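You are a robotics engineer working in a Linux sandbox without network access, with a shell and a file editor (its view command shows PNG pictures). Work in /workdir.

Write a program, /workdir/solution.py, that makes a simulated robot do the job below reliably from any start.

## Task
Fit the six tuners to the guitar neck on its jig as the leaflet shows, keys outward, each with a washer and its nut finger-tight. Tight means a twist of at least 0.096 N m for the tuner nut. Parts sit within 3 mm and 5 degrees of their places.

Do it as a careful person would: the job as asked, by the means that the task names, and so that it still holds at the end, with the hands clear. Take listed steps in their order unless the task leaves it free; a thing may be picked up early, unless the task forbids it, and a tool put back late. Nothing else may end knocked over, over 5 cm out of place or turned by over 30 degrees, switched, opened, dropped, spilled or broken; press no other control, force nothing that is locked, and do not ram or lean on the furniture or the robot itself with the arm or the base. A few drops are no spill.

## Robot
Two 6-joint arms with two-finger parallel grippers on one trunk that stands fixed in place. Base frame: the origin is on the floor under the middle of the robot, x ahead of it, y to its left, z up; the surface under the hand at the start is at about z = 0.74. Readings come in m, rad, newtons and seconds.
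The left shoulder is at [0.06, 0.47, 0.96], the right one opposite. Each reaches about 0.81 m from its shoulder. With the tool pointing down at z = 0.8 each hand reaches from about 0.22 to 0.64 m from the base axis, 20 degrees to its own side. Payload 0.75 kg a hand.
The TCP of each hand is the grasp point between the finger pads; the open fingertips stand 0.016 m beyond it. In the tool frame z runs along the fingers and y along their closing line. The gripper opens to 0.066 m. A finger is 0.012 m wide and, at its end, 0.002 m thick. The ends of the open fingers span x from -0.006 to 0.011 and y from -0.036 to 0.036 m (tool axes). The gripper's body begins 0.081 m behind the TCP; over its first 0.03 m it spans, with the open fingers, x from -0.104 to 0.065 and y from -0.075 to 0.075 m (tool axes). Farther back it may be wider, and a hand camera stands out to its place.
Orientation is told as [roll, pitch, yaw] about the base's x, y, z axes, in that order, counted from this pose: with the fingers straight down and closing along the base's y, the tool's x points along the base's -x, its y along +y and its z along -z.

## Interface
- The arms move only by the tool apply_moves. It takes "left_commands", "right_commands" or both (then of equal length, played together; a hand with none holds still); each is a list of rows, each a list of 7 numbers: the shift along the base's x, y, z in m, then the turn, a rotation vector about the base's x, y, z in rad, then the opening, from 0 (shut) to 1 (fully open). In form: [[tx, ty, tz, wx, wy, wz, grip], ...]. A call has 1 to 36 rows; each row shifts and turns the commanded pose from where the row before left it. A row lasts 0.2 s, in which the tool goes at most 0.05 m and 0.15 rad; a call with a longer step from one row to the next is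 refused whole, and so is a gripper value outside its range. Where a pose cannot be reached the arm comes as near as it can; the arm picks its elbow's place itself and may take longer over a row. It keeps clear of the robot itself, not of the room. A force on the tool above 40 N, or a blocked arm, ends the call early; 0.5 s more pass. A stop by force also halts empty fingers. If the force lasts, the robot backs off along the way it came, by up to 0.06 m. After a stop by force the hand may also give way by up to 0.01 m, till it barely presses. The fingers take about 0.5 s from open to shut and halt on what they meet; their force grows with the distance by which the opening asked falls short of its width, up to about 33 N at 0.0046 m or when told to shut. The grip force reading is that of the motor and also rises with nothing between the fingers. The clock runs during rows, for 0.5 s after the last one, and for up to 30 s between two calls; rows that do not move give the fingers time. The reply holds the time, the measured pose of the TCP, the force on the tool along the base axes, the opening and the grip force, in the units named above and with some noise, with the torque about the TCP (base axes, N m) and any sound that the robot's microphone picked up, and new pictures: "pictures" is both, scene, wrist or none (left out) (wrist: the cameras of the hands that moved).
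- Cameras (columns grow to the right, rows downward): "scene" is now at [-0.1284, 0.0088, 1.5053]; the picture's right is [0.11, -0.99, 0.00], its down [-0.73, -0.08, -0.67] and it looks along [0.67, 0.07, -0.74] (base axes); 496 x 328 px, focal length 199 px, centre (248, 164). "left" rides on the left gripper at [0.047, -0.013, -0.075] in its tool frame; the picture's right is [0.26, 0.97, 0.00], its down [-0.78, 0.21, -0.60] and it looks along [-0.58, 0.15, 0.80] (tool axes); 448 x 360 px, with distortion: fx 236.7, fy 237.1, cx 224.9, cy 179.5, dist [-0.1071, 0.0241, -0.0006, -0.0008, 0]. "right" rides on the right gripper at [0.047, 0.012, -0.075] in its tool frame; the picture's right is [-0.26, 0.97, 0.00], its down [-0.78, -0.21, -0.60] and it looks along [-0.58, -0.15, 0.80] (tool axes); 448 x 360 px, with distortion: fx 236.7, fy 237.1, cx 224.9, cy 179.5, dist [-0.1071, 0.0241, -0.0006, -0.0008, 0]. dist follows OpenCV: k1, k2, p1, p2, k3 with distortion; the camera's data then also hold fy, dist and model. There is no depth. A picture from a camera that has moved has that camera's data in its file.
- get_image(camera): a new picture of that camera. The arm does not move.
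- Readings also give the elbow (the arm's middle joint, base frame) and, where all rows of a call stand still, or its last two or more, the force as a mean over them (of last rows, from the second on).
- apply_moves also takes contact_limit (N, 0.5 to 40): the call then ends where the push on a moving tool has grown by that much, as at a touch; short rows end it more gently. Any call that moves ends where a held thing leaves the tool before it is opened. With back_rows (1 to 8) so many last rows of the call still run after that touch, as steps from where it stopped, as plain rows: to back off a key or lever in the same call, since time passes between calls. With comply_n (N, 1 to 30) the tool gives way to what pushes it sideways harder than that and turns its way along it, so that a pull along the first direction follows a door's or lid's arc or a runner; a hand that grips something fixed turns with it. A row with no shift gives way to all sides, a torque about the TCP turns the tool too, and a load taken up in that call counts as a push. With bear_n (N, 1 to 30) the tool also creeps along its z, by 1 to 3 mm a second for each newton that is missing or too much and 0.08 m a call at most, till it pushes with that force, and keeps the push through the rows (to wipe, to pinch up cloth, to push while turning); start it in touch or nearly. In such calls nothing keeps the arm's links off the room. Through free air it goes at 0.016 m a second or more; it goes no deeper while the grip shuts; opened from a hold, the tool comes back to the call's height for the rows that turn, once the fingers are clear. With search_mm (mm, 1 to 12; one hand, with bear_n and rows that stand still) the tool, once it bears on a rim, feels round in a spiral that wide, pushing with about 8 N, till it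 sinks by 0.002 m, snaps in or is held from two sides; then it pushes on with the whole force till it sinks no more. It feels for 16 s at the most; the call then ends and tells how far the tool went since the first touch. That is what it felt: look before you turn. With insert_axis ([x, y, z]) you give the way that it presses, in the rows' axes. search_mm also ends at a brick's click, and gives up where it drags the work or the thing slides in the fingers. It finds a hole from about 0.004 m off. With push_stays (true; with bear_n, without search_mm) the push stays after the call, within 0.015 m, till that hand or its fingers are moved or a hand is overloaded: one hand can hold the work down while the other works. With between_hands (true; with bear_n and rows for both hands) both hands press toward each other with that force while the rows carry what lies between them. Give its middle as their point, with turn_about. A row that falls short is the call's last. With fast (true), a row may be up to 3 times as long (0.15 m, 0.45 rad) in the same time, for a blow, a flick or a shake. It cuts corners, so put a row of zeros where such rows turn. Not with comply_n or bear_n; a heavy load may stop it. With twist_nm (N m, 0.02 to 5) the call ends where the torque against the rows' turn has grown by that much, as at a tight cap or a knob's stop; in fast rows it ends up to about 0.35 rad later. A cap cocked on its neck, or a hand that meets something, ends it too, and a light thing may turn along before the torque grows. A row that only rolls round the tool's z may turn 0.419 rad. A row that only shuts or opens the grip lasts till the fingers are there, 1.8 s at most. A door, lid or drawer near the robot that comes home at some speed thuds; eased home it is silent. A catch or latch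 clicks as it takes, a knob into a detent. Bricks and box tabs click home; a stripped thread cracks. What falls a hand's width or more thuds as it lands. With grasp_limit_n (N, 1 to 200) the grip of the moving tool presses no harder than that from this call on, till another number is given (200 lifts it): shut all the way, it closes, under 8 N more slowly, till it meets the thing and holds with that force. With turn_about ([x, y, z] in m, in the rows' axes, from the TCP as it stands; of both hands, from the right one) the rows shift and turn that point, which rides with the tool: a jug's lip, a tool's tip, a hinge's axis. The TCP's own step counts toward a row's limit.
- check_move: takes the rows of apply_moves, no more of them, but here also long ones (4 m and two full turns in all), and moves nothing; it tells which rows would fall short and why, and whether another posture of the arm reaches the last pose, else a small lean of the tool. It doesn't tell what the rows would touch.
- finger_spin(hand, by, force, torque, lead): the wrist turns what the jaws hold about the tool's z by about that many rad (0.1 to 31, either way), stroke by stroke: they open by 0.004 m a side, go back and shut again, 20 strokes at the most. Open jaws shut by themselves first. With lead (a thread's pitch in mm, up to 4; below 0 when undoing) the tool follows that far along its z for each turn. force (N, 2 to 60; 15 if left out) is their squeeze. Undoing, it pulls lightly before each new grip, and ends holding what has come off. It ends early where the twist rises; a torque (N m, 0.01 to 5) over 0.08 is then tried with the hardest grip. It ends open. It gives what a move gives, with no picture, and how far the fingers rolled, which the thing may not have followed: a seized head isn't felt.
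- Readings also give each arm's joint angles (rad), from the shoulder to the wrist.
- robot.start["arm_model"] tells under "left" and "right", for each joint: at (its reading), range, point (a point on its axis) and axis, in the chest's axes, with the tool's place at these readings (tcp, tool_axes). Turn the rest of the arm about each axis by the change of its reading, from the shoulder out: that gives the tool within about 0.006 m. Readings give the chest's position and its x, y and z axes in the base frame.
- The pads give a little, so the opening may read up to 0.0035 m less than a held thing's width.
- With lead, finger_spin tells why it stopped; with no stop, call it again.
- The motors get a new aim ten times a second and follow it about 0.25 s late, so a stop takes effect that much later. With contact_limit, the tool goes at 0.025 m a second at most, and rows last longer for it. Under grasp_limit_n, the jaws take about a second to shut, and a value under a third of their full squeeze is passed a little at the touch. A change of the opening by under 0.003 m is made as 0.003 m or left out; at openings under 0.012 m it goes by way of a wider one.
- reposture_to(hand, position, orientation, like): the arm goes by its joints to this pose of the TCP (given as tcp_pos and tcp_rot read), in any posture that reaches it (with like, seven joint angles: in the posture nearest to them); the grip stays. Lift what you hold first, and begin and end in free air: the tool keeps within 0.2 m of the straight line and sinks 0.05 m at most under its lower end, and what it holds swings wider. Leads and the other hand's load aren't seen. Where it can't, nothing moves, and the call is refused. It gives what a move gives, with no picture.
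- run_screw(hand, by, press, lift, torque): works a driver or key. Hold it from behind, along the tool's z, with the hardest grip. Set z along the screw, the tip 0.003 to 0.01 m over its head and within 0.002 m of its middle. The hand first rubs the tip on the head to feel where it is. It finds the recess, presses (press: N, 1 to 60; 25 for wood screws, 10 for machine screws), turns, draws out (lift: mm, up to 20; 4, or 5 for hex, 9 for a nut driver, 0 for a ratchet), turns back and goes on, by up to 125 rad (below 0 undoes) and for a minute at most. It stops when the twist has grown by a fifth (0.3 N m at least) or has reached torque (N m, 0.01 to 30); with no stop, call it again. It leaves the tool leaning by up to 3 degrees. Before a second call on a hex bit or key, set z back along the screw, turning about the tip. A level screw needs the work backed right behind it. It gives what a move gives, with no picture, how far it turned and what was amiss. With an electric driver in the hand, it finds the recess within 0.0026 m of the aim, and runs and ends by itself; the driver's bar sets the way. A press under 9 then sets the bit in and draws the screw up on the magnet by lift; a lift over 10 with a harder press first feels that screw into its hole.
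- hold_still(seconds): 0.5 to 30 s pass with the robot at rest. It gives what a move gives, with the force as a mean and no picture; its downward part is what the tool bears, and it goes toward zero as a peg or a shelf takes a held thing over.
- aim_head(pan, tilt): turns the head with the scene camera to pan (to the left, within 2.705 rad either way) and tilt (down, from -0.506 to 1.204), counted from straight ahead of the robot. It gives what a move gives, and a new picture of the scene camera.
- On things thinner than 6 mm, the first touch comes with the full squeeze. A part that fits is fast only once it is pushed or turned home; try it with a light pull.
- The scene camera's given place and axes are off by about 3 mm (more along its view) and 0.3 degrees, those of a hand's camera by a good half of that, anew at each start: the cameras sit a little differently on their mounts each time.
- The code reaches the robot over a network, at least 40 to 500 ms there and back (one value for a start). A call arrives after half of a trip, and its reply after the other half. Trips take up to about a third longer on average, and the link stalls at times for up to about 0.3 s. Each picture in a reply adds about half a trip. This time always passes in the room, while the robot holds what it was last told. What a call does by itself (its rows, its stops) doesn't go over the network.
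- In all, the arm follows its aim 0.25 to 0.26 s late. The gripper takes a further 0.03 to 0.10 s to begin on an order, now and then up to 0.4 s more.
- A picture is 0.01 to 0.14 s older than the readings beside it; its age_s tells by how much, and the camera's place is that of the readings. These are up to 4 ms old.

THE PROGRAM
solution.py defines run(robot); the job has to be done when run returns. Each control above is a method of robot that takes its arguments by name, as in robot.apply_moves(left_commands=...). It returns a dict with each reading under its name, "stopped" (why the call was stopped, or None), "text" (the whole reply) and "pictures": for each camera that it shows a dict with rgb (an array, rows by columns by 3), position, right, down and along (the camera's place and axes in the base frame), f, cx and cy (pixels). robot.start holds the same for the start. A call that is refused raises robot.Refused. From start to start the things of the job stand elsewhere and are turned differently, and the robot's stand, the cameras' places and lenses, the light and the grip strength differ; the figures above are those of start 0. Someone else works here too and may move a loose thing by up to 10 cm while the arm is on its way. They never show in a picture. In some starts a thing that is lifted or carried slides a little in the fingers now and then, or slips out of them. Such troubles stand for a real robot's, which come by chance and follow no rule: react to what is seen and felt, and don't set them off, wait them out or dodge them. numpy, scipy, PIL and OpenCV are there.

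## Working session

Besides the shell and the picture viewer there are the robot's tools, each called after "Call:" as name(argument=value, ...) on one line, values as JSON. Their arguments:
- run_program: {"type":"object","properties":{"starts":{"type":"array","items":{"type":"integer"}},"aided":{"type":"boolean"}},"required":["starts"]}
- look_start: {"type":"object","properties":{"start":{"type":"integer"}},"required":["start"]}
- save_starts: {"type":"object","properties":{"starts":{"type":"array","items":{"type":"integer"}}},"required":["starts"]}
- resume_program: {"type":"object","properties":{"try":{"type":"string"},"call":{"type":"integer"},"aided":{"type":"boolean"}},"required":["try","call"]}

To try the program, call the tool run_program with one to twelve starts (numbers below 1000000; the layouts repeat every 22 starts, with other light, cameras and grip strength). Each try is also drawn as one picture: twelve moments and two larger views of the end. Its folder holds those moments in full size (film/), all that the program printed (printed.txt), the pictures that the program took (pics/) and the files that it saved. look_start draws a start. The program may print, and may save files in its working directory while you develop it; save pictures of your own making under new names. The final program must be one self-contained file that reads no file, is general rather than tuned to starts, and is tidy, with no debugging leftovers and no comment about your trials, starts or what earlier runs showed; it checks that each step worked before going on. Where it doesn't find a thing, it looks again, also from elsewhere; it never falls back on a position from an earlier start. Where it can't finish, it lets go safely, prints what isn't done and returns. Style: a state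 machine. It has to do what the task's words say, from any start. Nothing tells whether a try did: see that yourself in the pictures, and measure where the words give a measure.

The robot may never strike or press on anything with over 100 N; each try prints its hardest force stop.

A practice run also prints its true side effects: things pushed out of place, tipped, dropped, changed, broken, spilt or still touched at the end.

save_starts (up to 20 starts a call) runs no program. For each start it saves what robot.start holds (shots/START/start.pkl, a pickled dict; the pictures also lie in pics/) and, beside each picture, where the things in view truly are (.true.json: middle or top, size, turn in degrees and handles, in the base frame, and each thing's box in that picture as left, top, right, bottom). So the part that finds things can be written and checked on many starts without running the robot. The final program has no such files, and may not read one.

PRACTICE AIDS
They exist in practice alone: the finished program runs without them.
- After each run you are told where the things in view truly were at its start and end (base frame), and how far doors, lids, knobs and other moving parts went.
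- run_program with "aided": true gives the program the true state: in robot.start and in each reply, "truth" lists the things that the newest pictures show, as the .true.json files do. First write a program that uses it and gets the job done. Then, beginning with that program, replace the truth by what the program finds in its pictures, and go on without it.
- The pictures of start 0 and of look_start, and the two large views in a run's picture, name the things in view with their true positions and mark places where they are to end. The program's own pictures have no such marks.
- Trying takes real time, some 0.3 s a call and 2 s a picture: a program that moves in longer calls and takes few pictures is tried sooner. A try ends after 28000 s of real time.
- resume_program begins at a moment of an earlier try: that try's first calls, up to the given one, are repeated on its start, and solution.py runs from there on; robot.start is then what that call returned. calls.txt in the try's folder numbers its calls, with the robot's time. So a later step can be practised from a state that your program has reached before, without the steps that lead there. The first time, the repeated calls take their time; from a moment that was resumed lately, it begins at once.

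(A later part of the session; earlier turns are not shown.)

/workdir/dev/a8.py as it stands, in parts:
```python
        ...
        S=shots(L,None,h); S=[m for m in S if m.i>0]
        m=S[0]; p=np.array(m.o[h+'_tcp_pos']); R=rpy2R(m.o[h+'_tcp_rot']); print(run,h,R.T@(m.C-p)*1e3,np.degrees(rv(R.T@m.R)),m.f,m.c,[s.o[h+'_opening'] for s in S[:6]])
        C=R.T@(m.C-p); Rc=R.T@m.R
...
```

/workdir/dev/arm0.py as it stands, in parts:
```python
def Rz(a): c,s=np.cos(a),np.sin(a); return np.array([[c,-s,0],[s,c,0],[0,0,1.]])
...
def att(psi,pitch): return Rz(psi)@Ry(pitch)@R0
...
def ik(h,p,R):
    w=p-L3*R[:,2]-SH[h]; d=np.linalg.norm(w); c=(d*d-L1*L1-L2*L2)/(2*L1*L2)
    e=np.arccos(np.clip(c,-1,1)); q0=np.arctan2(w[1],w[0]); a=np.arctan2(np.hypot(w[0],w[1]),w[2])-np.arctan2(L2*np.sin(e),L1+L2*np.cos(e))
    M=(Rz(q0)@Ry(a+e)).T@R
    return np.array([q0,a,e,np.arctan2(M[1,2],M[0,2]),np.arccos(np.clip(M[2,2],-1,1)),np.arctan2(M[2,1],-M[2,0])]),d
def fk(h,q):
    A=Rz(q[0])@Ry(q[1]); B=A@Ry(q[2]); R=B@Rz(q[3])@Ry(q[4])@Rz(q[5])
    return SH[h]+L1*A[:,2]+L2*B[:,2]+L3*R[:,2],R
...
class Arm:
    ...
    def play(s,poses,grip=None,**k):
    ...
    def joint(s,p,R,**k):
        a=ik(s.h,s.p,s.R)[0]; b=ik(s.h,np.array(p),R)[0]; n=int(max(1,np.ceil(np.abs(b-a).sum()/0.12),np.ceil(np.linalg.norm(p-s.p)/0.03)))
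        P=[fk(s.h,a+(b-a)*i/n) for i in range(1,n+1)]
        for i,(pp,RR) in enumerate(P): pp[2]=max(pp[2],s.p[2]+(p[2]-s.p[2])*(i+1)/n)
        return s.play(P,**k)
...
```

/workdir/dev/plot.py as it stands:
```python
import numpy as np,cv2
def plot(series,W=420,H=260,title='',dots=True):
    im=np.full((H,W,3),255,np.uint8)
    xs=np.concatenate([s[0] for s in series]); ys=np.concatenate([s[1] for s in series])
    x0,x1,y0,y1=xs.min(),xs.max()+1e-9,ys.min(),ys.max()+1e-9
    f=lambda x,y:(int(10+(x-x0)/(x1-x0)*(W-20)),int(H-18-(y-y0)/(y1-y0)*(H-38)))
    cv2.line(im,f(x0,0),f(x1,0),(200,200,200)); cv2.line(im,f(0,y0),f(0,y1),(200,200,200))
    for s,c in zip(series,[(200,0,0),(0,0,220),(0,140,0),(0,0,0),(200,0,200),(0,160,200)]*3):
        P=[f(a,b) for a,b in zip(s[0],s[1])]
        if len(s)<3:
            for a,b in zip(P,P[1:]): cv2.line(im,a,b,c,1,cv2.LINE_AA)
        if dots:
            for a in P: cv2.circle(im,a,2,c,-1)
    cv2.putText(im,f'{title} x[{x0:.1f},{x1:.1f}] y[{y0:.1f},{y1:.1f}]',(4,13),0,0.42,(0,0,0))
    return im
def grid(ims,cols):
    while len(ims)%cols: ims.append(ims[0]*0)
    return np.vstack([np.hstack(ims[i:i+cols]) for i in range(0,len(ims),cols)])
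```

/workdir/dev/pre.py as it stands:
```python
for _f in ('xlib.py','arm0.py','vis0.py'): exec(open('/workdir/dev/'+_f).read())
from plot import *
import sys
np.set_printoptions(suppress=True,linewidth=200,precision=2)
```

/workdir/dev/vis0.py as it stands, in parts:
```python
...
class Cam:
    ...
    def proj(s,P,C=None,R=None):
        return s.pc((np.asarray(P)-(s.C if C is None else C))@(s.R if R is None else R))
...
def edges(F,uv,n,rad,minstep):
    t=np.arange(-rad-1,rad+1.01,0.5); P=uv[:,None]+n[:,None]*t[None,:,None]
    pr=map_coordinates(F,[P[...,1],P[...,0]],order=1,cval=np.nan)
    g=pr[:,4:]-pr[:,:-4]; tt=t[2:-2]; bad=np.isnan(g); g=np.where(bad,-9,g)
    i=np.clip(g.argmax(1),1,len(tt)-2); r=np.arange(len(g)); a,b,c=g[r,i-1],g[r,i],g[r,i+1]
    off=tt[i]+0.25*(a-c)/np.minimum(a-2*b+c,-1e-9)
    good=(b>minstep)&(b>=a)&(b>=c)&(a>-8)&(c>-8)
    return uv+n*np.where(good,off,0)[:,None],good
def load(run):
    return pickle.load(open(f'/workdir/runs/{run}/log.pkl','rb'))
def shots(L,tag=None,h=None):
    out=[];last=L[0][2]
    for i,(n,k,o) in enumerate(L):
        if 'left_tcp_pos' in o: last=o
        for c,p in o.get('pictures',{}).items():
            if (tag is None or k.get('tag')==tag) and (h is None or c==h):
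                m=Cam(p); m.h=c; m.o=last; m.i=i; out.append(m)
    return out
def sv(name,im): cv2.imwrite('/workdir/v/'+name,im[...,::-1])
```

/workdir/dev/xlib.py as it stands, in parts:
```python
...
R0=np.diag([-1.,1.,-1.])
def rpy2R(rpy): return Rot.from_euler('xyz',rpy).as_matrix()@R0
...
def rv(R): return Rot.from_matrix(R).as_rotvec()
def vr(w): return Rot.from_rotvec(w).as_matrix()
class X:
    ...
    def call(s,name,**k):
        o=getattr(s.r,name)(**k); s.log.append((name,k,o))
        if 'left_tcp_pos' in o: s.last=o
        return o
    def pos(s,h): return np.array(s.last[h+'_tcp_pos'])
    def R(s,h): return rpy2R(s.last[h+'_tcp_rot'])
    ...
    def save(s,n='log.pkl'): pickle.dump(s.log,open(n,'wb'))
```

View /workdir/v/a.png

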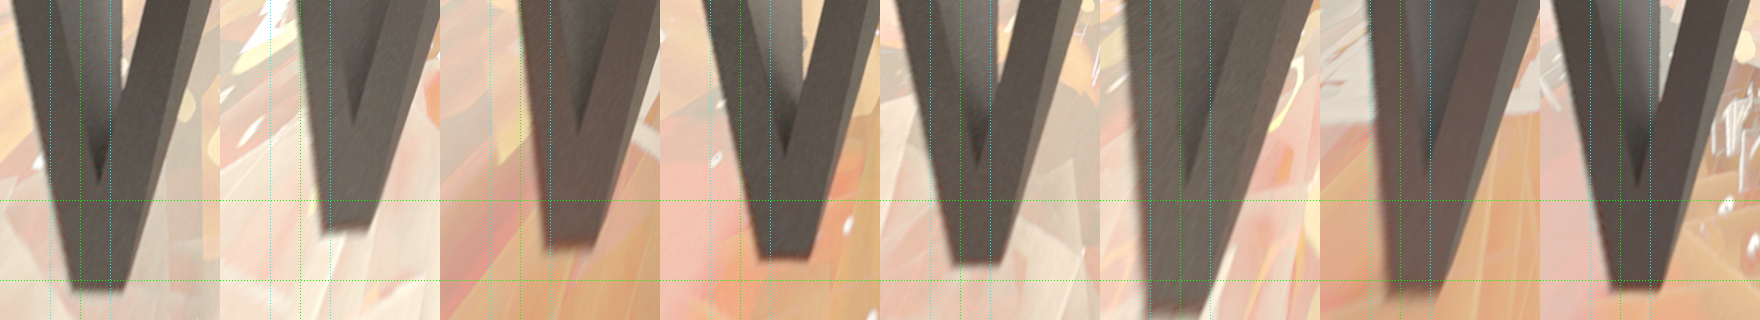

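```bash
cd /workdir/dev && cat > a9.py <<'EOF'
exec(open('pre.py').read())
G=[]
for run in sys.argv[1:]:
    L=load(run)
    for h in ('right','left'):
        S=[m for m in shots(L,None,h) if m.i>0]
        m=S[0]; p=np.array(m.o[h+'_tcp_pos']); R=rpy2R(m.o[h+'_tcp_rot']); C=R.T@(m.C-p); Rc=R.T@m.R
        S=[s for s in S if s.o[h+'_opening']>0.03]
        for s in S: s.F=s.rgb.max(2).astype(float); s.op=s.o[h+'_opening'] if s.o[h+'_opening']<0.065 else 0.066
        G.append(dict(S=S,C=C,R=Rc,n=run+h))
t=np.linspace(0.002,0.04,14); u=np.linspace(0.2,0.8,6)
def model(g,op):
    xa,xb,sa,sb,ya,xo,yo,so,to=g; P=[];T=[];N=[]
    for sg in(-1,1):
        P+=[np.c_[xa-sa*t,sg*(op/2+ya*t),0.016-t],np.c_[xa+(xb-xa)*u,0*u+sg*op/2,0*u+0.016],np.c_[xb+xo+so*t[:7],sg*(op/2+yo+to*t[:7]),0.016-t[:7]]]
        T+=[np.tile([sa,0,1],(14,1)),np.tile([1,0,0],(6,1)),np.tile([-so,-sg*to,1],(7,1))]
        N+=[np.tile([-1,0,0],(14,1)),np.tile([0,0,1],(6,1)),np.tile([0.3,sg,0],(7,1))]
    return np.vstack(P),np.vstack(T),np.vstack(N)
g=np.array([-0.001,0.0085,0.21,0.3,0,0,0.002,0.3,0.2]); x=np.zeros((len(G),6)); free=[0,2,4,5,6,7,8]
for rad in (12,10,8,5,3,2,2):
    M=[]
    for k,d in enumerate(G):
        C=d['C']+x[k,:3]; Rc=vr(x[k,3:])@d['R']
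        for s in d['S']:
            P,T,N=model(g,s.op); uv=s.proj(P,C,Rc); tt=s.proj(P+T*1e-4,C,Rc)-uv; n=np.c_[tt[:,1],-tt[:,0]]; n/=np.linalg.norm(n,axis=1)[:,None]
            n*=np.sign(((s.proj(P+N*1e-4,C,Rc)-uv)*n).sum(1))[:,None]; e,good=edges(s.F,uv,n,rad,25)
            good&=map_coordinates(s.F,(e-3*n).T[::-1],order=1)<70
            M.append((k,s,e,n,good))
    def res(v):
        gg=g.copy(); gg[free]=v[:7]; xx=v[7:].reshape(-1,6); out=[]; mod={}
        for k,s,e,n,good in M:
            if s.op not in mod: mod[s.op]=model(gg,s.op)[0]
            out.append((((s.proj(mod[s.op],G[k]['C']+xx[k,:3],vr(xx[k,3:])@G[k]['R'])-e)*n).sum(1))[good]*(1 if s.op>.06 else 2))
        return np.r_[np.concatenate(out),(xx/[.002,.002,.002,.003,.003,.003]).ravel()*0.5]
    r=least_squares(res,np.r_[g[free],x.ravel()],loss='soft_l1',f_scale=0.3,x_scale=0.01,max_nfev=12); g[free]=r.x[:7]; x=r.x[7:].reshape(-1,6)
    print(rad,np.array2string(g,precision=4),np.median(np.abs(r.fun))*1.48)
for d,k in zip(G,x): print(d['n'],k[:3]*1e3,np.degrees(k[3:]))
ims=[]
for k,d in enumerate(G):
    s=d['S'][0]; im=cv2.resize(s.rgb,None,fx=2,fy=2,interpolation=cv2.INTER_CUBIC)
    for q in s.proj(model(g,s.op)[0],d['C']+x[k,:3],vr(x[k,3:])@d['R']): cv2.circle(im,tuple(np.round(q*2+.5).astype(int)),1,(0,255,0),-1)
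    ims.append(im[150:520,200:720])
sv('a.png',grid(ims[:2],2))
EOF
python3 a9.py 005_start7 005_start11
```

```text
12 [-0.0002  0.0085  0.2097  0.3     0.0031  0.0004  0.0027  0.2992  0.1998] 0.6803363352981273
10 [-0.0016  0.0085  0.2404  0.3     0.0442 -0.0007  0.0042  0.279   0.1967] 0.17336485305163749
8 [0.0022 0.0085 0.3603 0.3    0.0965 0.0033 0.0029 0.2172 0.38  ] 0.1594759905842593
5 [-0.0003  0.0085  0.3775  0.3     0.1077  0.0008  0.0029  0.211   0.4084] 0.14879503547949108
3 [-0.0009  0.0085  0.3773  0.3     0.1091  0.0001  0.0031  0.2119  0.4047] 0.1329579936870719
2 [-0.0011  0.0085  0.377   0.3     0.1088 -0.0001  0.0031  0.2123  0.4016] 0.13544406009511983
2 [-0.0009  0.0085  0.3775  0.3     0.1091  0.0002  0.0031  0.2114  0.4053] 0.13096260770584078
005_start7right [-0.99 -1.76  1.76] [ 0.11 -0.09  0.04]
005_start7left [-5.06 -0.04  4.56] [-0.18  0.09 -0.11]
005_start11right [ 2.6   2.19 -0.23] [ 0.18 -0.14  0.34]
005_start11left [ 1.25 -0.92 -2.43] [-0.37  0.02 -0.1 ]
```

View /workdir/v/a.png

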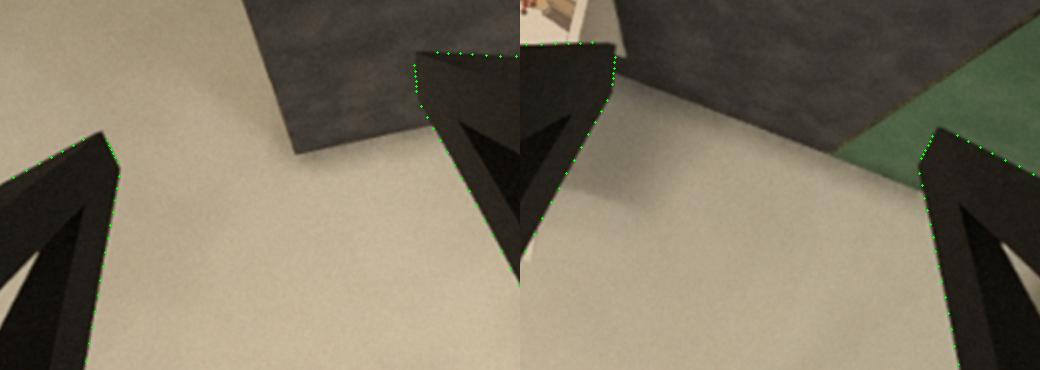

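```bash
cd /workdir/dev && cat > e4.py <<'EOF'
def run(robot):
    x=X(robot); h='right'; rng=np.random.default_rng(0); np.set_printoptions(suppress=True,linewidth=200,precision=1)
    try:
        a=Arm(x,h); p0=np.array([0.42,-0.1,0.86]); 
        o=x.call('reposture_to',hand=h,position=list(p0),orientation=[0,0,0]); a.p=p0.copy(); a.R=R0.copy(); print(o['text'][:60],x.pos(h))
        Q=lambda: ik(h,x.pos(h),x.R(h))[0]
        for p0,R in ((p0,R0),(np.array([0.45,0.05,0.86]),att(-1.9,0.6)),(np.array([0.3,-0.35,0.86]),att(0.5,0.2))):
            a.joint(p0,R); q0=ik(h,p0,R)[0]; print('POSE',q0)
            for amp in (0.05,0.03):
                a.play([fk(h,q0+amp),fk(h,q0+amp/2),fk(h,q0)]); up=q0-Q(); a.play([fk(h,q0-amp),fk(h,q0-amp/2),fk(h,q0)]); dn=q0-Q()
                D=(dn-up)/2; bias=(dn+up)/2; print('D',D*1e3,'bias',bias*1e3)
            for mode in ('push','push0.8','wig','wig2'):
                E=[]
                for t in range(7):
                    p=p0+rng.uniform(-0.008,0.008,3); qd=ik(h,p,R)[0]; row=[]
                    for it in range(4):
                        e=qd-Q()
                        if it: bias=bias+0.7*e
                        if mode[:4]=='push':
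                            s=np.clip(e/0.001,-1,1)*D*(1 if mode=='push' else 0.8)
                            a.play([fk(h,qd+bias+s)]*3+[fk(h,qd+bias)])
                        elif mode=='wig': a.play([fk(h,qd+bias+D*k) for k in (0,2,-1.7,1.4,-1.1,0.8,-0.5,0)])
                        else: a.play([fk(h,qd+bias+D*k) for k in (0,1.4,1.4,-1.1,-1.1,0.8,0.8,-0.5,-0.5,0)])
                        d=(x.pos(h)-p)*1e3; row+=[np.hypot(d[0],d[1]),abs(d[2])]
                    E.append(row)
                print(mode,'xy',np.array2string(np.mean(E,0)[::2],precision=2),'z',np.array2string(np.mean(E,0)[1::2],precision=2),'F',x.last[h+'_ft_force'])
    finally:
        x.save()
EOF
cat xlib.py arm0.py e4.py > ../solution.py
```

```text
(no output)
```

Call:
run_program(starts=[12])

```text
start 12: the program crashed; ended at 4 s after 3 calls; force stops 0; side effects: none; picture: runs/006_start12/film.png
truly, at the start (base frame, m): guitar neck middle [0.264, 0.281, 0.754], turned -90.0 degrees; tuner middle [0.288, -0.153, 0.762], turned 168.0 degrees; tuner middle [0.348, -0.222, 0.762], turned -84.0 degrees; tuner middle [0.35, -0.304, 0.762], turned 136.0 degrees; tuner middle [0.265, -0.282, 0.762], turned 62.0 degrees; tuner middle [0.581, -0.007, 0.762], turned 139.0 degrees; tuner middle [0.594, -0.37, 0.762], turned -144.0 degrees
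truly, at the end (base frame, m): guitar neck middle [0.264, 0.281, 0.754], turned -90.0 degrees; tuner middle [0.288, -0.153, 0.762], turned 168.0 degrees; fibre washer middle [0.54, -0.152, 0.761], turned -93.0 degrees; tuner middle [0.348, -0.222, 0.762], turned -84.0 degrees; fibre washer middle [0.573, -0.154, 0.761], turned -93.0 degrees; tuner middle [0.35, -0.304, 0.762], turned 136.0 degrees; fibre washer middle [0.607, -0.156, 0.761], turned -93.0 degrees; tuner middle [0.265, -0.282, 0.762], turned 62.0 degrees; fibre washer middle [0.538, -0.186, 0.761], turned -93.0 degrees; tuner middle [0.581, -0.007, 0.762], turned 139.0 degrees; fibre washer middle [0.572, -0.188, 0.761], turned -93.0 degrees; tuner middle [0.594, -0.37, 0.762], turned -144.0 degrees; fibre washer middle [0.605, -0.19, 0.761], turned -93.0 degrees; tuner nut middle [0.536, -0.22, 0.763], turned -93.0 degrees; tuner nut middle [0.57, -0.222, 0.763], turned -93.0 degrees; tuner nut middle [0.604, -0.224, 0.763], turned -93.0 degrees
time: 2.6
left_tcp_pos: [0.3247, 0.139, 1.0118]
left_tcp_rot [ 0.4 -0.1  0.9]
POSE [0.8 0.9 1.  0.  1.2 0.8]
Traceback (most recent call last):
  File "solution.py", line 77, in run
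    a.play([fk(h,q0+amp),fk(h,q0+amp/2),fk(h,q0)]); up=q0-Q(); a.play([fk(h,q0-amp),fk(h,q0-amp/2),fk(h,q0)]); dn=q0-Q()
    ~~~~~~^^^^^^^^^^^^^^^^^^^^^^^^^^^^^^^^^^^^^^^^
  File "solution.py", line 55, in play
    o=s.x.call('apply_moves',**{s.h+'_commands':rows[:36]},**k); rows=rows[36:]
  File "solution.py", line 13, in call
    o=getattr(s.r,name)(**k); s.log.append((name,k,o))
Refused: row 1 steps farther than a row can; nothing moved
```

```bash
cd /workdir/dev && sed -i 's/a.play(\[fk(h,q0+amp),fk(h,q0+amp\/2),fk(h,q0)\])/a.play([fk(h,q0+amp*k) for k in (.3,.6,1,1,.6,.3,0)])/; s/a.play(\[fk(h,q0-amp),fk(h,q0-amp\/2),fk(h,q0)\])/a.play([fk(h,q0-amp*k) for k in (.3,.6,1,1,.6,.3,0)])/; s/(0,2,-1.7,1.4,-1.1,0.8,-0.5,0)/(0,1.6,-1.4,1.2,-1.0,0.8,-0.5,0)/' e4.py && cat xlib.py arm0.py e4.py > ../solution.py
```

```text
(no output)
```

Call:
run_program(starts=[12], aided=true)

```text
start 12: the program ran to its end; ended at 688 s after 353 calls; force stops 0; side effects: none; picture: runs/007_start12/film.png
truly, at the start (base frame, m): guitar neck middle [0.264, 0.281, 0.754], turned -90.0 degrees; tuner middle [0.288, -0.153, 0.762], turned 168.0 degrees; tuner middle [0.348, -0.222, 0.762], turned -84.0 degrees; tuner middle [0.35, -0.304, 0.762], turned 136.0 degrees; tuner middle [0.265, -0.282, 0.762], turned 62.0 degrees; tuner middle [0.581, -0.007, 0.762], turned 139.0 degrees; tuner middle [0.594, -0.37, 0.762], turned -144.0 degrees
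truly, at the end (base frame, m): guitar neck middle [0.264, 0.281, 0.754], turned -90.0 degrees; tuner middle [0.288, -0.153, 0.762], turned 168.0 degrees; fibre washer middle [0.54, -0.152, 0.761], turned -93.0 degrees; tuner middle [0.348, -0.222, 0.762], turned -84.0 degrees; fibre washer middle [0.573, -0.154, 0.761], turned -93.0 degrees; tuner middle [0.35, -0.304, 0.762], turned 136.0 degrees; fibre washer middle [0.607, -0.156, 0.761], turned -93.0 degrees; tuner middle [0.265, -0.282, 0.762], turned 62.0 degrees; fibre washer middle [0.538, -0.186, 0.761], turned -93.0 degrees; tuner middle [0.581, -0.007, 0.762], turned 139.0 degrees; fibre washer middle [0.572, -0.188, 0.761], turned -93.0 degrees; tuner middle [0.594, -0.37, 0.762], turned -144.0 degrees; fibre washer middle [0.605, -0.19, 0.761], turned -93.0 degrees; tuner nut middle [0.536, -0.22, 0.763], turned -93.0 degrees; tuner nut middle [0.57, -0.222, 0.763], turned -93.0 degrees; tuner nut middle [0.604, -0.224, 0.763], turned -93.0 degrees
time: 2.6
left_tcp_pos: [0.3247, 0.139, 1.0118]
left_tcp_rot [ 0.4 -0.1  0.9]
POSE [0.8 0.9 1.  0.  1.2 0.8]
D [ 4.6  9.9 14.5  3.2 -2.1  6.1] bias [ -0.6 -21.5 -11.2  -0.3   0.6  -0.1]
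D [ 4.4 13.9  3.5  2.1  6.6  4.8] bias [ -0.4 -23.3  -3.7   0.1  -2.   -3.5]
push xy [1.46 1.23 1.24 1.1 ] z [2.22 1.17 1.2  0.45] F [-1.0, -0.5, -1.2]
push0.8 xy [2.03 1.37 1.55 1.02] z [2.01 0.83 0.76 0.98] F [0.0, 0.4, -1.4]
wig xy [1.79 1.13 1.01 1.14] z [2.27 1.43 0.91 0.71] F [7.8, 8.2, -1.9]
wig2 xy [2.28 0.9  1.06 0.97] z [1.11 0.72 0.65 0.86] F [-6.9, -6.6, -1.1]
POSE [0.9 1.  0.9 0.3 0.7 2.6]
D [ 4.1 13.   9.5  1.3  2.4  5.7] bias [ -4.4 -23.6 -16.9   7.8   7.1   0.8]
D [ 2.9 13.6 -2.4  0.1 10.7  5.4] bias [ -5.5 -28.5 -10.4   7.9   3.   -4.6]
push xy [2.95 0.99 1.16 1.62] z [2.38 1.26 1.32 1.99] F [-0.4, -0.7, -1.1]
push0.8 xy [4.01 2.18 2.05 0.97] z [4.34 1.13 2.06 1.12] F [0.4, -1.0, -1.6]
wig xy [3.97 2.28 1.49 1.15] z [2.65 1.79 1.55 1.46] F [0.8, 1.5, -2.2]
wig2 xy [2.62 1.33 1.71 1.51] z [2.62 0.94 1.37 1.28] F [-0.7, -0.5, -1.8]
POSE [ 0.5  0.3  2.  -0.   1.  -0. ]
D [9.7 9.6 7.1 0.4 1.3 8.4] bias [ -2.4 -12.9 -16.8  -2.8  11.7   1.9]
D [6.5 8.3 6.8 1.8 2.4 2.1] bias [ -3.5 -14.2 -12.8  -3.2   8.4   2.5]
push xy [1.04 0.41 0.68 0.81] z [0.63 0.21 0.27 0.2 ] F [-0.9, -0.8, -0.9]
push0.8 xy [1.08 0.65 0.53 0.73] z [0.42 0.28 0.22 0.37] F [0.1, 1.1, -0.1]
wig xy [1.81 0.75 1.07 0.73] z [0.65 0.29 0.41 0.4 ] F [1.8, 1.7, -2.4]
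wig2 xy [0.94 0.95 0.81 1.21] z [0.27 0.38 0.63 0.41] F [1.3, 0.7, -1.3]
```

```bash
cd /workdir; cat runs/007_start12/printed.txt
```

```text
time: 2.6
left_tcp_pos: [0.3247, 0.139, 1.0118]
left_tcp_rot [ 0.4 -0.1  0.9]
POSE [0.8 0.9 1.  0.  1.2 0.8]
D [ 4.6  9.9 14.5  3.2 -2.1  6.1] bias [ -0.6 -21.5 -11.2  -0.3   0.6  -0.1]
D [ 4.4 13.9  3.5  2.1  6.6  4.8] bias [ -0.4 -23.3  -3.7   0.1  -2.   -3.5]
push xy [1.46 1.23 1.24 1.1 ] z [2.22 1.17 1.2  0.45] F [-1.0, -0.5, -1.2]
push0.8 xy [2.03 1.37 1.55 1.02] z [2.01 0.83 0.76 0.98] F [0.0, 0.4, -1.4]
wig xy [1.79 1.13 1.01 1.14] z [2.27 1.43 0.91 0.71] F [7.8, 8.2, -1.9]
wig2 xy [2.28 0.9  1.06 0.97] z [1.11 0.72 0.65 0.86] F [-6.9, -6.6, -1.1]
POSE [0.9 1.  0.9 0.3 0.7 2.6]
D [ 4.1 13.   9.5  1.3  2.4  5.7] bias [ -4.4 -23.6 -16.9   7.8   7.1   0.8]
D [ 2.9 13.6 -2.4  0.1 10.7  5.4] bias [ -5.5 -28.5 -10.4   7.9   3.   -4.6]
push xy [2.95 0.99 1.16 1.62] z [2.38 1.26 1.32 1.99] F [-0.4, -0.7, -1.1]
push0.8 xy [4.01 2.18 2.05 0.97] z [4.34 1.13 2.06 1.12] F [0.4, -1.0, -1.6]
wig xy [3.97 2.28 1.49 1.15] z [2.65 1.79 1.55 1.46] F [0.8, 1.5, -2.2]
wig2 xy [2.62 1.33 1.71 1.51] z [2.62 0.94 1.37 1.28] F [-0.7, -0.5, -1.8]
POSE [ 0.5  0.3  2.  -0.   1.  -0. ]
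D [9.7 9.6 7.1 0.4 1.3 8.4] bias [ -2.4 -12.9 -16.8  -2.8  11.7   1.9]
D [6.5 8.3 6.8 1.8 2.4 2.1] bias [ -3.5 -14.2 -12.8  -3.2   8.4   2.5]
push xy [1.04 0.41 0.68 0.81] z [0.63 0.21 0.27 0.2 ] F [-0.9, -0.8, -0.9]
push0.8 xy [1.08 0.65 0.53 0.73] z [0.42 0.28 0.22 0.37] F [0.1, 1.1, -0.1]
wig xy [1.81 0.75 1.07 0.73] z [0.65 0.29 0.41 0.4 ] F [1.8, 1.7, -2.4]
wig2 xy [0.94 0.95 0.81 1.21] z [0.27 0.38 0.63 0.41] F [1.3, 0.7, -1.3]
```

```bash
cd /workdir/dev && cat > e5.py <<'EOF'
def run(robot):
    x=X(robot); h='right'
    try:
        a=Arm(x,h); p0=np.array([0.58,-0.47,0.86]); 
        x.call('reposture_to',hand=h,position=list(p0),orientation=[0,0,0]); a.p=p0.copy(); a.R=R0.copy()
        q0=ik(h,p0,R0)[0]
        for j in range(6):
            st=0.0005*(2 if j in(1,5) else 1); q=q0.copy()
            for s in [1]*40+[-1]*40:
                q[j]+=s*st; a.play([fk(h,q)]); x.log[-1][1]['j']=j; x.log[-1][1]['qc']=q-q0
    finally:
        x.save()
EOF
cat xlib.py arm0.py e5.py > ../solution.py
cat > a10.py <<'EOF'
exec(open('pre.py').read())
L=load(sys.argv[1]); h='right'; ims=[]
for j in range(6):
    E=[(k,o) for n,k,o in L if k.get('j')==j]
    P=np.array([o[h+'_tcp_pos'] for k,o in E]); Q=np.array([qof(o) for k,o in E]) if 0 else np.array([o[h+'_joint angles'] for k,o in E])[:,[0,1,3,4,5,6]]
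    qc=np.array([k['qc'][j] for k,o in E])*1e3; q0=ik(h,P[0],R0)[0]; e=np.eye(6)[j]*1e-5; Jp=(fk(h,q0+e)[0]-fk(h,q0)[0])/1e-5
    S=[(qc,(Q[:,j]-Q[0,j])*1e3)]
    if j<5: S.append((qc,(P-P[0])@Jp/(Jp@Jp)*1e3))
    ims.append(plot(S,W=560,H=330,title=f'j{j}'))
cv2.imwrite('../v/a.png',grid(ims,3))
EOF
```

```text
(no output)
```

Call:
run_program(starts=[12], aided=true)

```text
start 12: the program ran to its end; ended at 392 s after 481 calls; force stops 0; side effects: none; picture: runs/008_start12/film.png
truly, at the start (base frame, m): guitar neck middle [0.264, 0.281, 0.754], turned -90.0 degrees; tuner middle [0.288, -0.153, 0.762], turned 168.0 degrees; tuner middle [0.348, -0.222, 0.762], turned -84.0 degrees; tuner middle [0.35, -0.304, 0.762], turned 136.0 degrees; tuner middle [0.265, -0.282, 0.762], turned 62.0 degrees; tuner middle [0.581, -0.007, 0.762], turned 139.0 degrees; tuner middle [0.594, -0.37, 0.762], turned -144.0 degrees
truly, at the end (base frame, m): guitar neck middle [0.264, 0.281, 0.754], turned -90.0 degrees; tuner middle [0.288, -0.153, 0.762], turned 168.0 degrees; tuner middle [0.348, -0.222, 0.762], turned -84.0 degrees; tuner middle [0.35, -0.304, 0.762], turned 136.0 degrees; tuner middle [0.265, -0.282, 0.762], turned 62.0 degrees; tuner middle [0.581, -0.007, 0.762], turned 139.0 degrees; tuner middle [0.594, -0.37, 0.762], turned -144.0 degrees; peg board middle [0.571, -0.205, 0.752], turned -93.0 degrees
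```

```bash
cd /workdir/dev; python3 a10.py 008_start12
```

```text
(no output)
```

View /workdir/v/a.png

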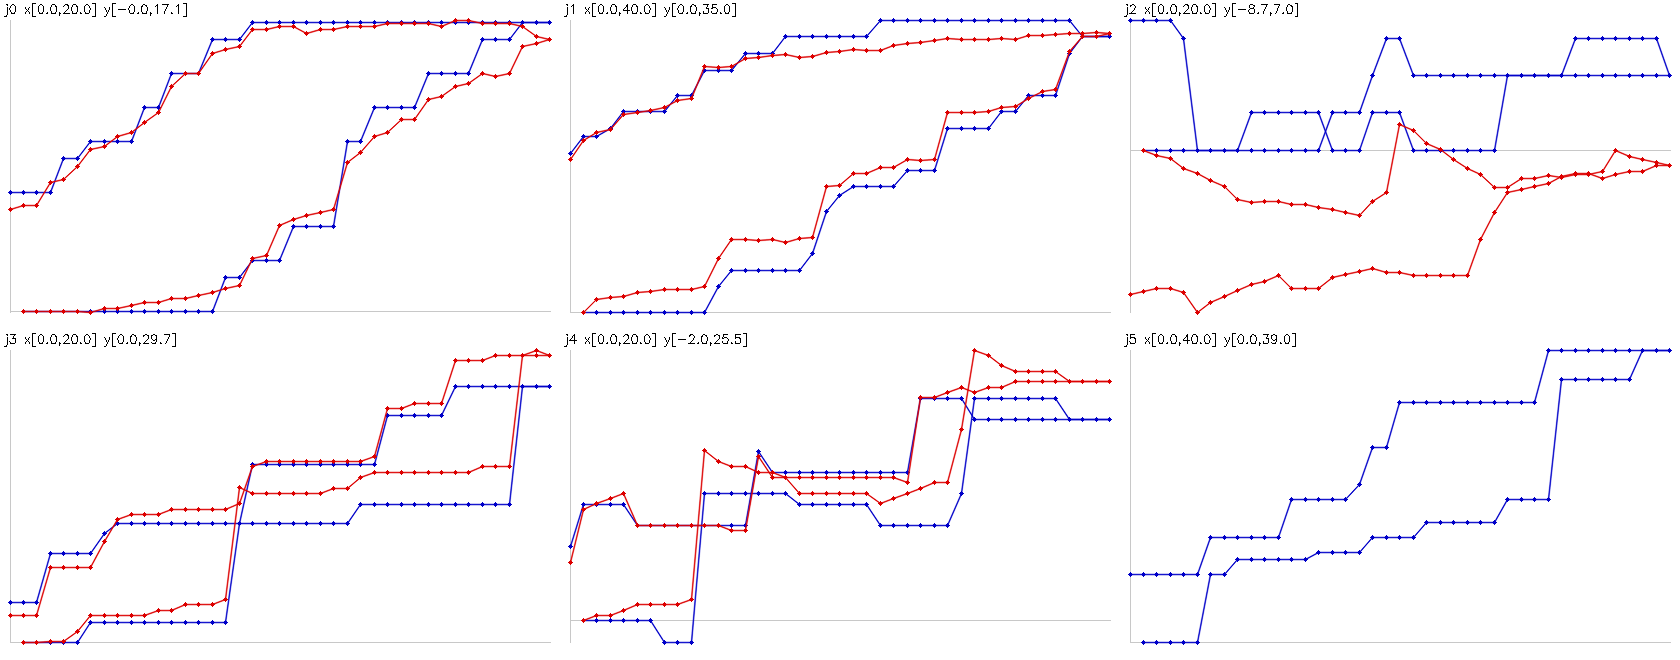

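```bash
cd /workdir/dev; cat > a11.py <<'EOF'
exec(open('pre.py').read())
L=load(sys.argv[1]); h='right'; ims=[]
E=[(k,o) for n,k,o in L if 'j' in k]
Q=np.array([o[h+'_joint angles'] for k,o in E])[:,[0,1,3,4,5,6]]*1e3; qc=np.array([k['qc'] for k,o in E])*1e3; t=np.arange(len(E))
F=np.array([o[h+'_ft_force']+o[h+'_moment'] for k,o in E])
for j in range(6): ims.append(plot([(t,Q[:,j]-Q[0,j]),(t,qc[:,j])],W=1500,H=130,title=f'j{j}',dots=False))
ims.append(plot([(t,F[:,i]) for i in range(3)],W=1500,H=180,title='F',dots=False))
cv2.imwrite('../v/a.png',grid(ims,1))
EOF
python3 a11.py 008_start12
```

```text
(no output)
```

View /workdir/v/a.png

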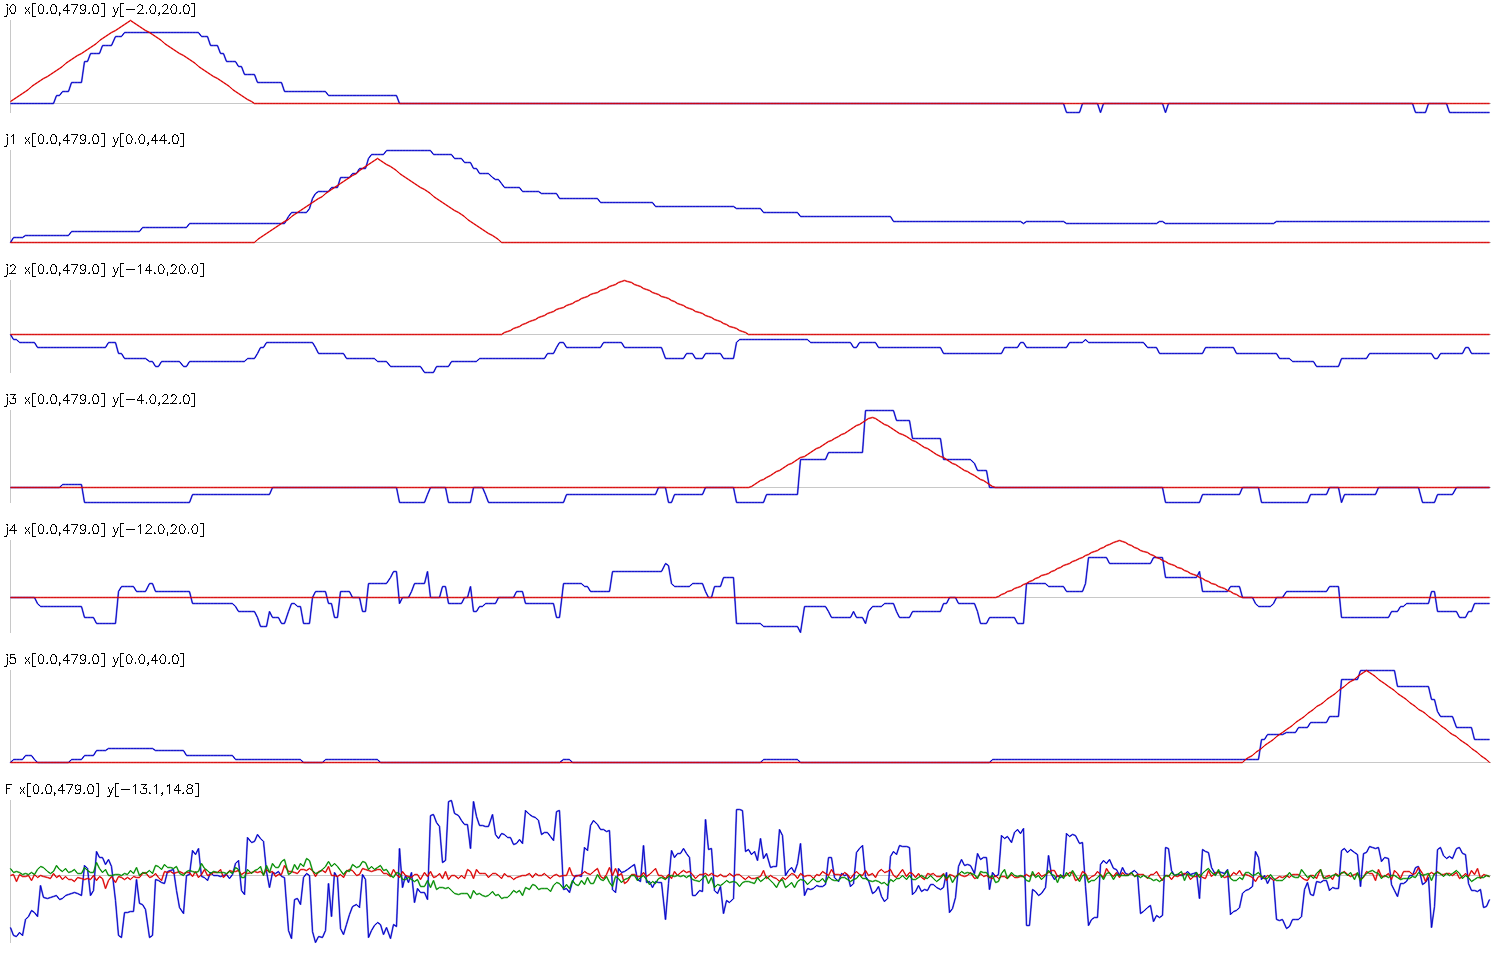

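```bash
cd /workdir/dev && cat > e6.py <<'EOF'
def run(robot):
    x=X(robot); h='right'
    try:
        p0=np.array([0.58,-0.47,0.86]); 
        x.call('reposture_to',hand=h,position=list(p0),orientation=[0,0,0])
        def seg(n,f,**k):
            for i in range(n):
                x.call('apply_moves',right_commands=f(i),**k); x.log[-1][1]['j']=1
        seg(30,lambda i:[[0,0,0,0,0,0,1]])
        seg(30,lambda i:[[0,1e-6,0,0,0,0,1]])
        seg(30,lambda i:[[0,2e-4*(-1)**i,0,0,0,0,1]])
        seg(30,lambda i:[[0,2e-3*(-1)**i,0,0,0,0,1]])
        seg(60,lambda i:[[-3e-4,0,0,0,0,0,1]])
        seg(60,lambda i:[[3e-4,0,0,0,0,0,1]],contact_limit=30)
        seg(60,lambda i:[[-3e-4,0,0,0,0,0,1]],comply_n=30)
        seg(40,lambda i:[[0,0,-1e-3,0,0,0,1]])
    finally:
        x.save()
EOF
cat xlib.py arm0.py e6.py > ../solution.py
cat > a11.py <<'EOF'
exec(open('pre.py').read())
L=load(sys.argv[1]); h='right'; ims=[]
E=[(k,o) for n,k,o in L if 'j' in k]
P=np.array([o[h+'_tcp_pos']+o[h+'_tcp_rot'] for k,o in E])*1e3; c=np.cumsum([np.sum(k['right_commands'],0)[:6] for k,o in E],0)*1e3; t=np.arange(len(E))
F=np.array([o[h+'_ft_force']+o[h+'_moment'] for k,o in E])
for j in range(3): ims.append(plot([(t,P[:,j]-P[0,j]-c[:,j])],W=1500,H=140,title=f'p{j}-cmd',dots=False))
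ims.append(plot([(t,P[:,j]) for j in (3,4,5)],W=1500,H=140,title='rot',dots=False))
ims.append(plot([(t,F[:,i]) for i in range(3)],W=1500,H=140,title='F',dots=False))
cv2.imwrite('../v/a.png',grid(ims,1))
EOF
```

```text
(no output)
```

Call:
run_program(starts=[12], aided=true)

```text
start 12: the program ran to its end; ended at 277 s after 341 calls; force stops 0; side effects: none; picture: runs/009_start12/film.png
truly, at the start (base frame, m): guitar neck middle [0.264, 0.281, 0.754], turned -90.0 degrees; tuner middle [0.288, -0.153, 0.762], turned 168.0 degrees; tuner middle [0.348, -0.222, 0.762], turned -84.0 degrees; tuner middle [0.35, -0.304, 0.762], turned 136.0 degrees; tuner middle [0.265, -0.282, 0.762], turned 62.0 degrees; tuner middle [0.581, -0.007, 0.762], turned 139.0 degrees; tuner middle [0.594, -0.37, 0.762], turned -144.0 degrees
truly, at the end (base frame, m): guitar neck middle [0.264, 0.281, 0.754], turned -90.0 degrees; tuner middle [0.288, -0.153, 0.762], turned 168.0 degrees; tuner middle [0.348, -0.222, 0.762], turned -84.0 degrees; tuner middle [0.35, -0.304, 0.762], turned 136.0 degrees; tuner middle [0.265, -0.282, 0.762], turned 62.0 degrees; tuner middle [0.581, -0.007, 0.762], turned 139.0 degrees; tuner middle [0.594, -0.37, 0.762], turned -144.0 degrees; peg board middle [0.571, -0.205, 0.752], turned -93.0 degrees
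```

```bash
cd /workdir/dev; python3 a11.py 009_start12
```

```text
(no output)
```

View /workdir/v/a.png

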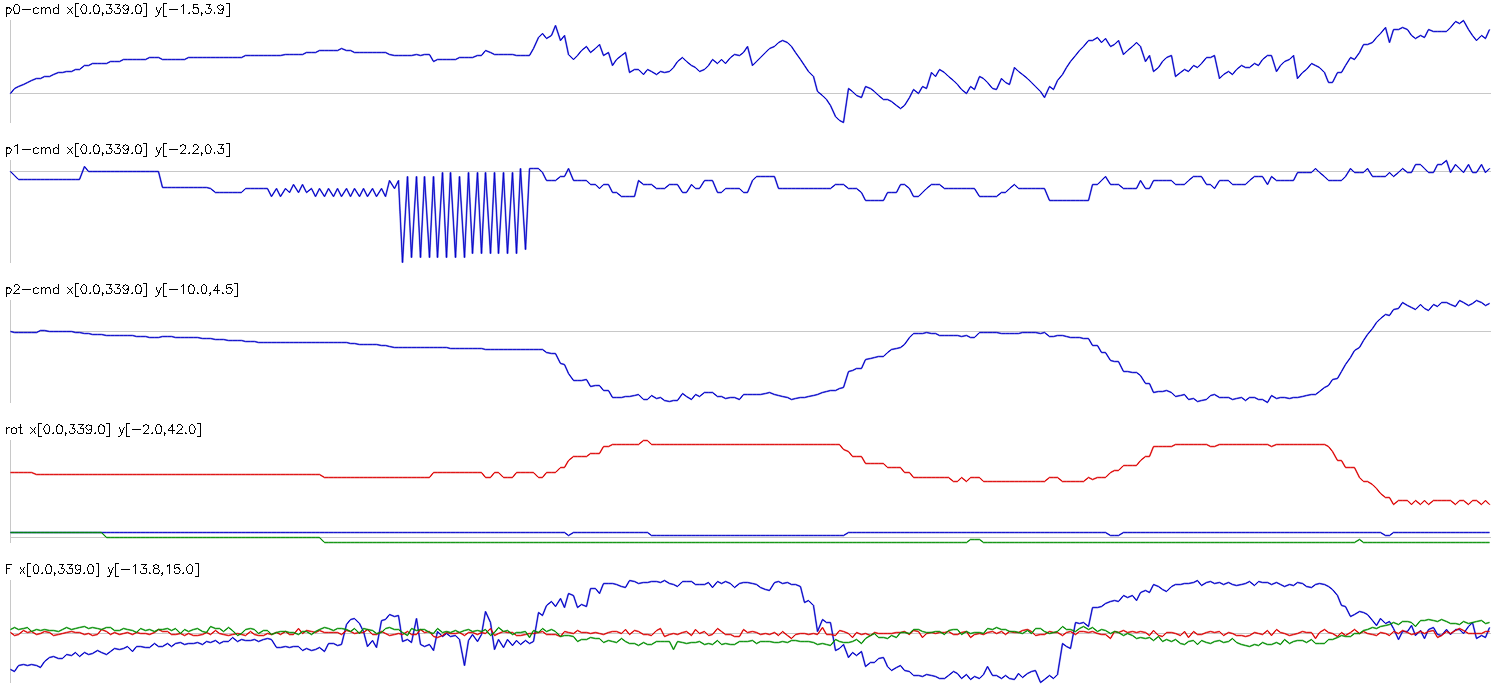

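```bash
cd /workdir/dev && cat > e7.py <<'EOF'
def run(robot):
    x=X(robot); rng=np.random.default_rng(3)
    try:
        for g,(p0,psi,pit) in enumerate((([0.42,-0.1,0.83],0,0),([0.45,0.03,0.83],-1.9,0.6),([0.3,-0.35,0.83],0.5,0.2),([0.5,-0.3,0.83],1.9,0.3))):
            p0=np.array(p0); m=np.array([1,-1,1])
            for h in ('right','left'):
                pp=p0 if h=='right' else p0*m*[1,1,1]+[0,0.1,0]*np.array(g==1); ps=psi if h=='right' else -psi
                if h=='left' and g<2: pp=np.array([0.42,0.3,0.85]) if g else np.array([0.3,0.2,0.85])
                x.call('reposture_to',hand=h,position=list(map(float,pp)),orientation=[0,pit,ps])
            c=np.zeros(3); v=np.zeros(3)
            for i in range(90):
                if i%6==0: v=(rng.uniform(-0.011,0.011,3)*[0.6,0.6,1.2]-c)/6
                d=v+rng.normal(0,0.0004,3); c+=d; r=[[*map(float,d),0,0,0,1]]
                x.call('apply_moves',right_commands=r,left_commands=r); x.log[-1][1]['g']=g
    finally:
        x.save()
EOF
cat xlib.py arm0.py e7.py > ../solution.py
cat > a12.py <<'EOF'
exec(open('pre.py').read())
def jac(h,q):
    p,R=fk(h,q); J=[]
    for e in np.eye(6):
        a,B=fk(h,q+1e-6*e); J.append(np.r_[a-p,rv(B@R.T)]/1e-6)
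    return np.array(J).T
for run in sys.argv[1:]:
  L=load(run)
  for h in('right','left'):
    for g in range(4):
        E=[(k,o) for n,k,o in L if k.get('g')==g]; P=np.array([o[h+'_tcp_pos'] for k,o in E]); U=np.array([k[h+'_commands'][0][:3] for k,o in E])
        Q=np.array([ik(h,np.array(o[h+'_tcp_pos']),rpy2R(o[h+'_tcp_rot']))[0] for k,o in E]); Js=[jac(h,q) for q in Q]
        dqc=np.array([np.linalg.solve(Js[i-1],np.r_[U[i],0,0,0]) for i in range(1,len(E))]); dq=np.diff(Q,axis=0); dP=np.diff(P,axis=0)
        def res(x):
            D=np.abs(x[:6]); s=np.zeros(6); out=[]
            for i in range(len(dq)):
                u=s+dqc[i]; mv=u-np.clip(u,-D,D); mv=mv+x[6:12]*(u-mv)
                out.append(np.r_[Js[i][:3]@mv-dP[i],(mv-dq[i])*0.05]); s=np.clip(u-(x[12]*dq[i]+(1-x[12])*mv),-D*1.0,D*1.0)
            return np.array(out[8:]).ravel()*1e3
        x0=np.r_[.004,.013,.007,.002,.003,.005,[0.03]*6,0.3]
        r=least_squares(lambda x:np.r_[res(x),(x-x0)[6:]*3],x0,x_scale=np.r_[[.002]*6,[.05]*6,.2],diff_step=0.03,max_nfev=15); e=res(r.x).reshape(-1,9)[:,:3]; az=Q[0,0]
        print(run,h[0],g,Q[0].round(1),'D',np.abs(r.x[:6]*1e3).round(1),'creep',r.x[6:12].round(2),round(r.x[12],1),'err rtz',(e@Rz(az)).std(0))
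EOF
```

```text
(no output)
```

Call:
run_program(starts=[12,2], aided=true)

```text
start 12: the program ran to its end; ended at 307 s after 368 calls; force stops 0; side effects: none; picture: runs/010_start12/film.png
truly, at the start (base frame, m): guitar neck middle [0.264, 0.281, 0.754], turned -90.0 degrees; tuner middle [0.288, -0.153, 0.762], turned 168.0 degrees; tuner middle [0.348, -0.222, 0.762], turned -84.0 degrees; tuner middle [0.35, -0.304, 0.762], turned 136.0 degrees; tuner middle [0.265, -0.282, 0.762], turned 62.0 degrees; tuner middle [0.581, -0.007, 0.762], turned 139.0 degrees; tuner middle [0.594, -0.37, 0.762], turned -144.0 degrees
truly, at the end (base frame, m): guitar neck middle [0.264, 0.281, 0.754], turned -90.0 degrees; tuner middle [0.288, -0.153, 0.762], turned 168.0 degrees; fibre washer middle [0.54, -0.152, 0.761], turned -93.0 degrees; tuner middle [0.348, -0.222, 0.762], turned -84.0 degrees; fibre washer middle [0.573, -0.154, 0.761], turned -93.0 degrees; tuner middle [0.35, -0.304, 0.762], turned 136.0 degrees; tuner middle [0.265, -0.282, 0.762], turned 62.0 degrees; fibre washer middle [0.538, -0.186, 0.761], turned -93.0 degrees; tuner middle [0.581, -0.007, 0.762], turned 139.0 degrees; tuner middle [0.594, -0.37, 0.762], turned -144.0 degrees; fibre washer middle [0.605, -0.19, 0.761], turned -93.0 degrees; tuner nut middle [0.536, -0.22, 0.763], turned -93.0 degrees; tuner nut middle [0.604, -0.224, 0.763], turned -93.0 degrees; tuner nut middle [0.534, -0.254, 0.763], turned -93.0 degrees; tuner nut middle [0.602, -0.258, 0.763], turned -93.0 degrees; peg board middle [0.571, -0.205, 0.752], turned -93.0 degrees

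start 2: the program ran to its end; ended at 290 s after 368 calls; force stops 0; side effects: none; picture: runs/010_start2/film.png
truly, at the start (base frame, m): guitar neck middle [0.283, 0.322, 0.754], turned -92.0 degrees; tuner middle [0.403, -0.177, 0.762], turned 25.0 degrees; fibre washer middle [0.486, -0.033, 0.761], turned -91.0 degrees; tuner middle [0.564, -0.24, 0.762], turned -36.0 degrees; tuner middle [0.282, -0.197, 0.762], turned -92.0 degrees; tuner middle [0.386, -0.044, 0.762], turned -172.0 degrees; fibre washer middle [0.485, -0.067, 0.761], turned -91.0 degrees; tuner middle [0.301, -0.072, 0.762], turned -109.0 degrees; tuner middle [0.681, -0.141, 0.762], turned 30.0 degrees; tuner nut middle [0.485, -0.101, 0.763], turned -91.0 degrees; tuner nut middle [0.519, -0.135, 0.763], turned -91.0 degrees; tuner leaflet middle [0.648, 0.236, 0.873], turned -79.0 degrees
truly, at the end (base frame, m): guitar neck middle [0.283, 0.322, 0.754], turned -92.0 degrees; tuner middle [0.403, -0.177, 0.762], turned 25.0 degrees; fibre washer middle [0.486, -0.033, 0.761], turned -91.0 degrees; tuner middle [0.564, -0.24, 0.762], turned -36.0 degrees; tuner middle [0.282, -0.197, 0.762], turned -92.0 degrees; tuner middle [0.386, -0.044, 0.762], turned -172.0 degrees; fibre washer middle [0.485, -0.067, 0.761], turned -91.0 degrees; tuner middle [0.301, -0.072, 0.762], turned -109.0 degrees; tuner middle [0.681, -0.141, 0.762], turned 30.0 degrees; tuner nut middle [0.485, -0.101, 0.763], turned -91.0 degrees; tuner nut middle [0.519, -0.101, 0.763], turned -91.0 degrees; tuner nut middle [0.553, -0.101, 0.763], turned -91.0 degrees; tuner nut middle [0.485, -0.135, 0.763], turned -91.0 degrees; tuner nut middle [0.519, -0.135, 0.763], turned -91.0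 degrees; tuner nut middle [0.553, -0.135, 0.763], turned -91.0 degrees; tuner leaflet middle [0.648, 0.236, 0.873], turned -79.0 degrees
```

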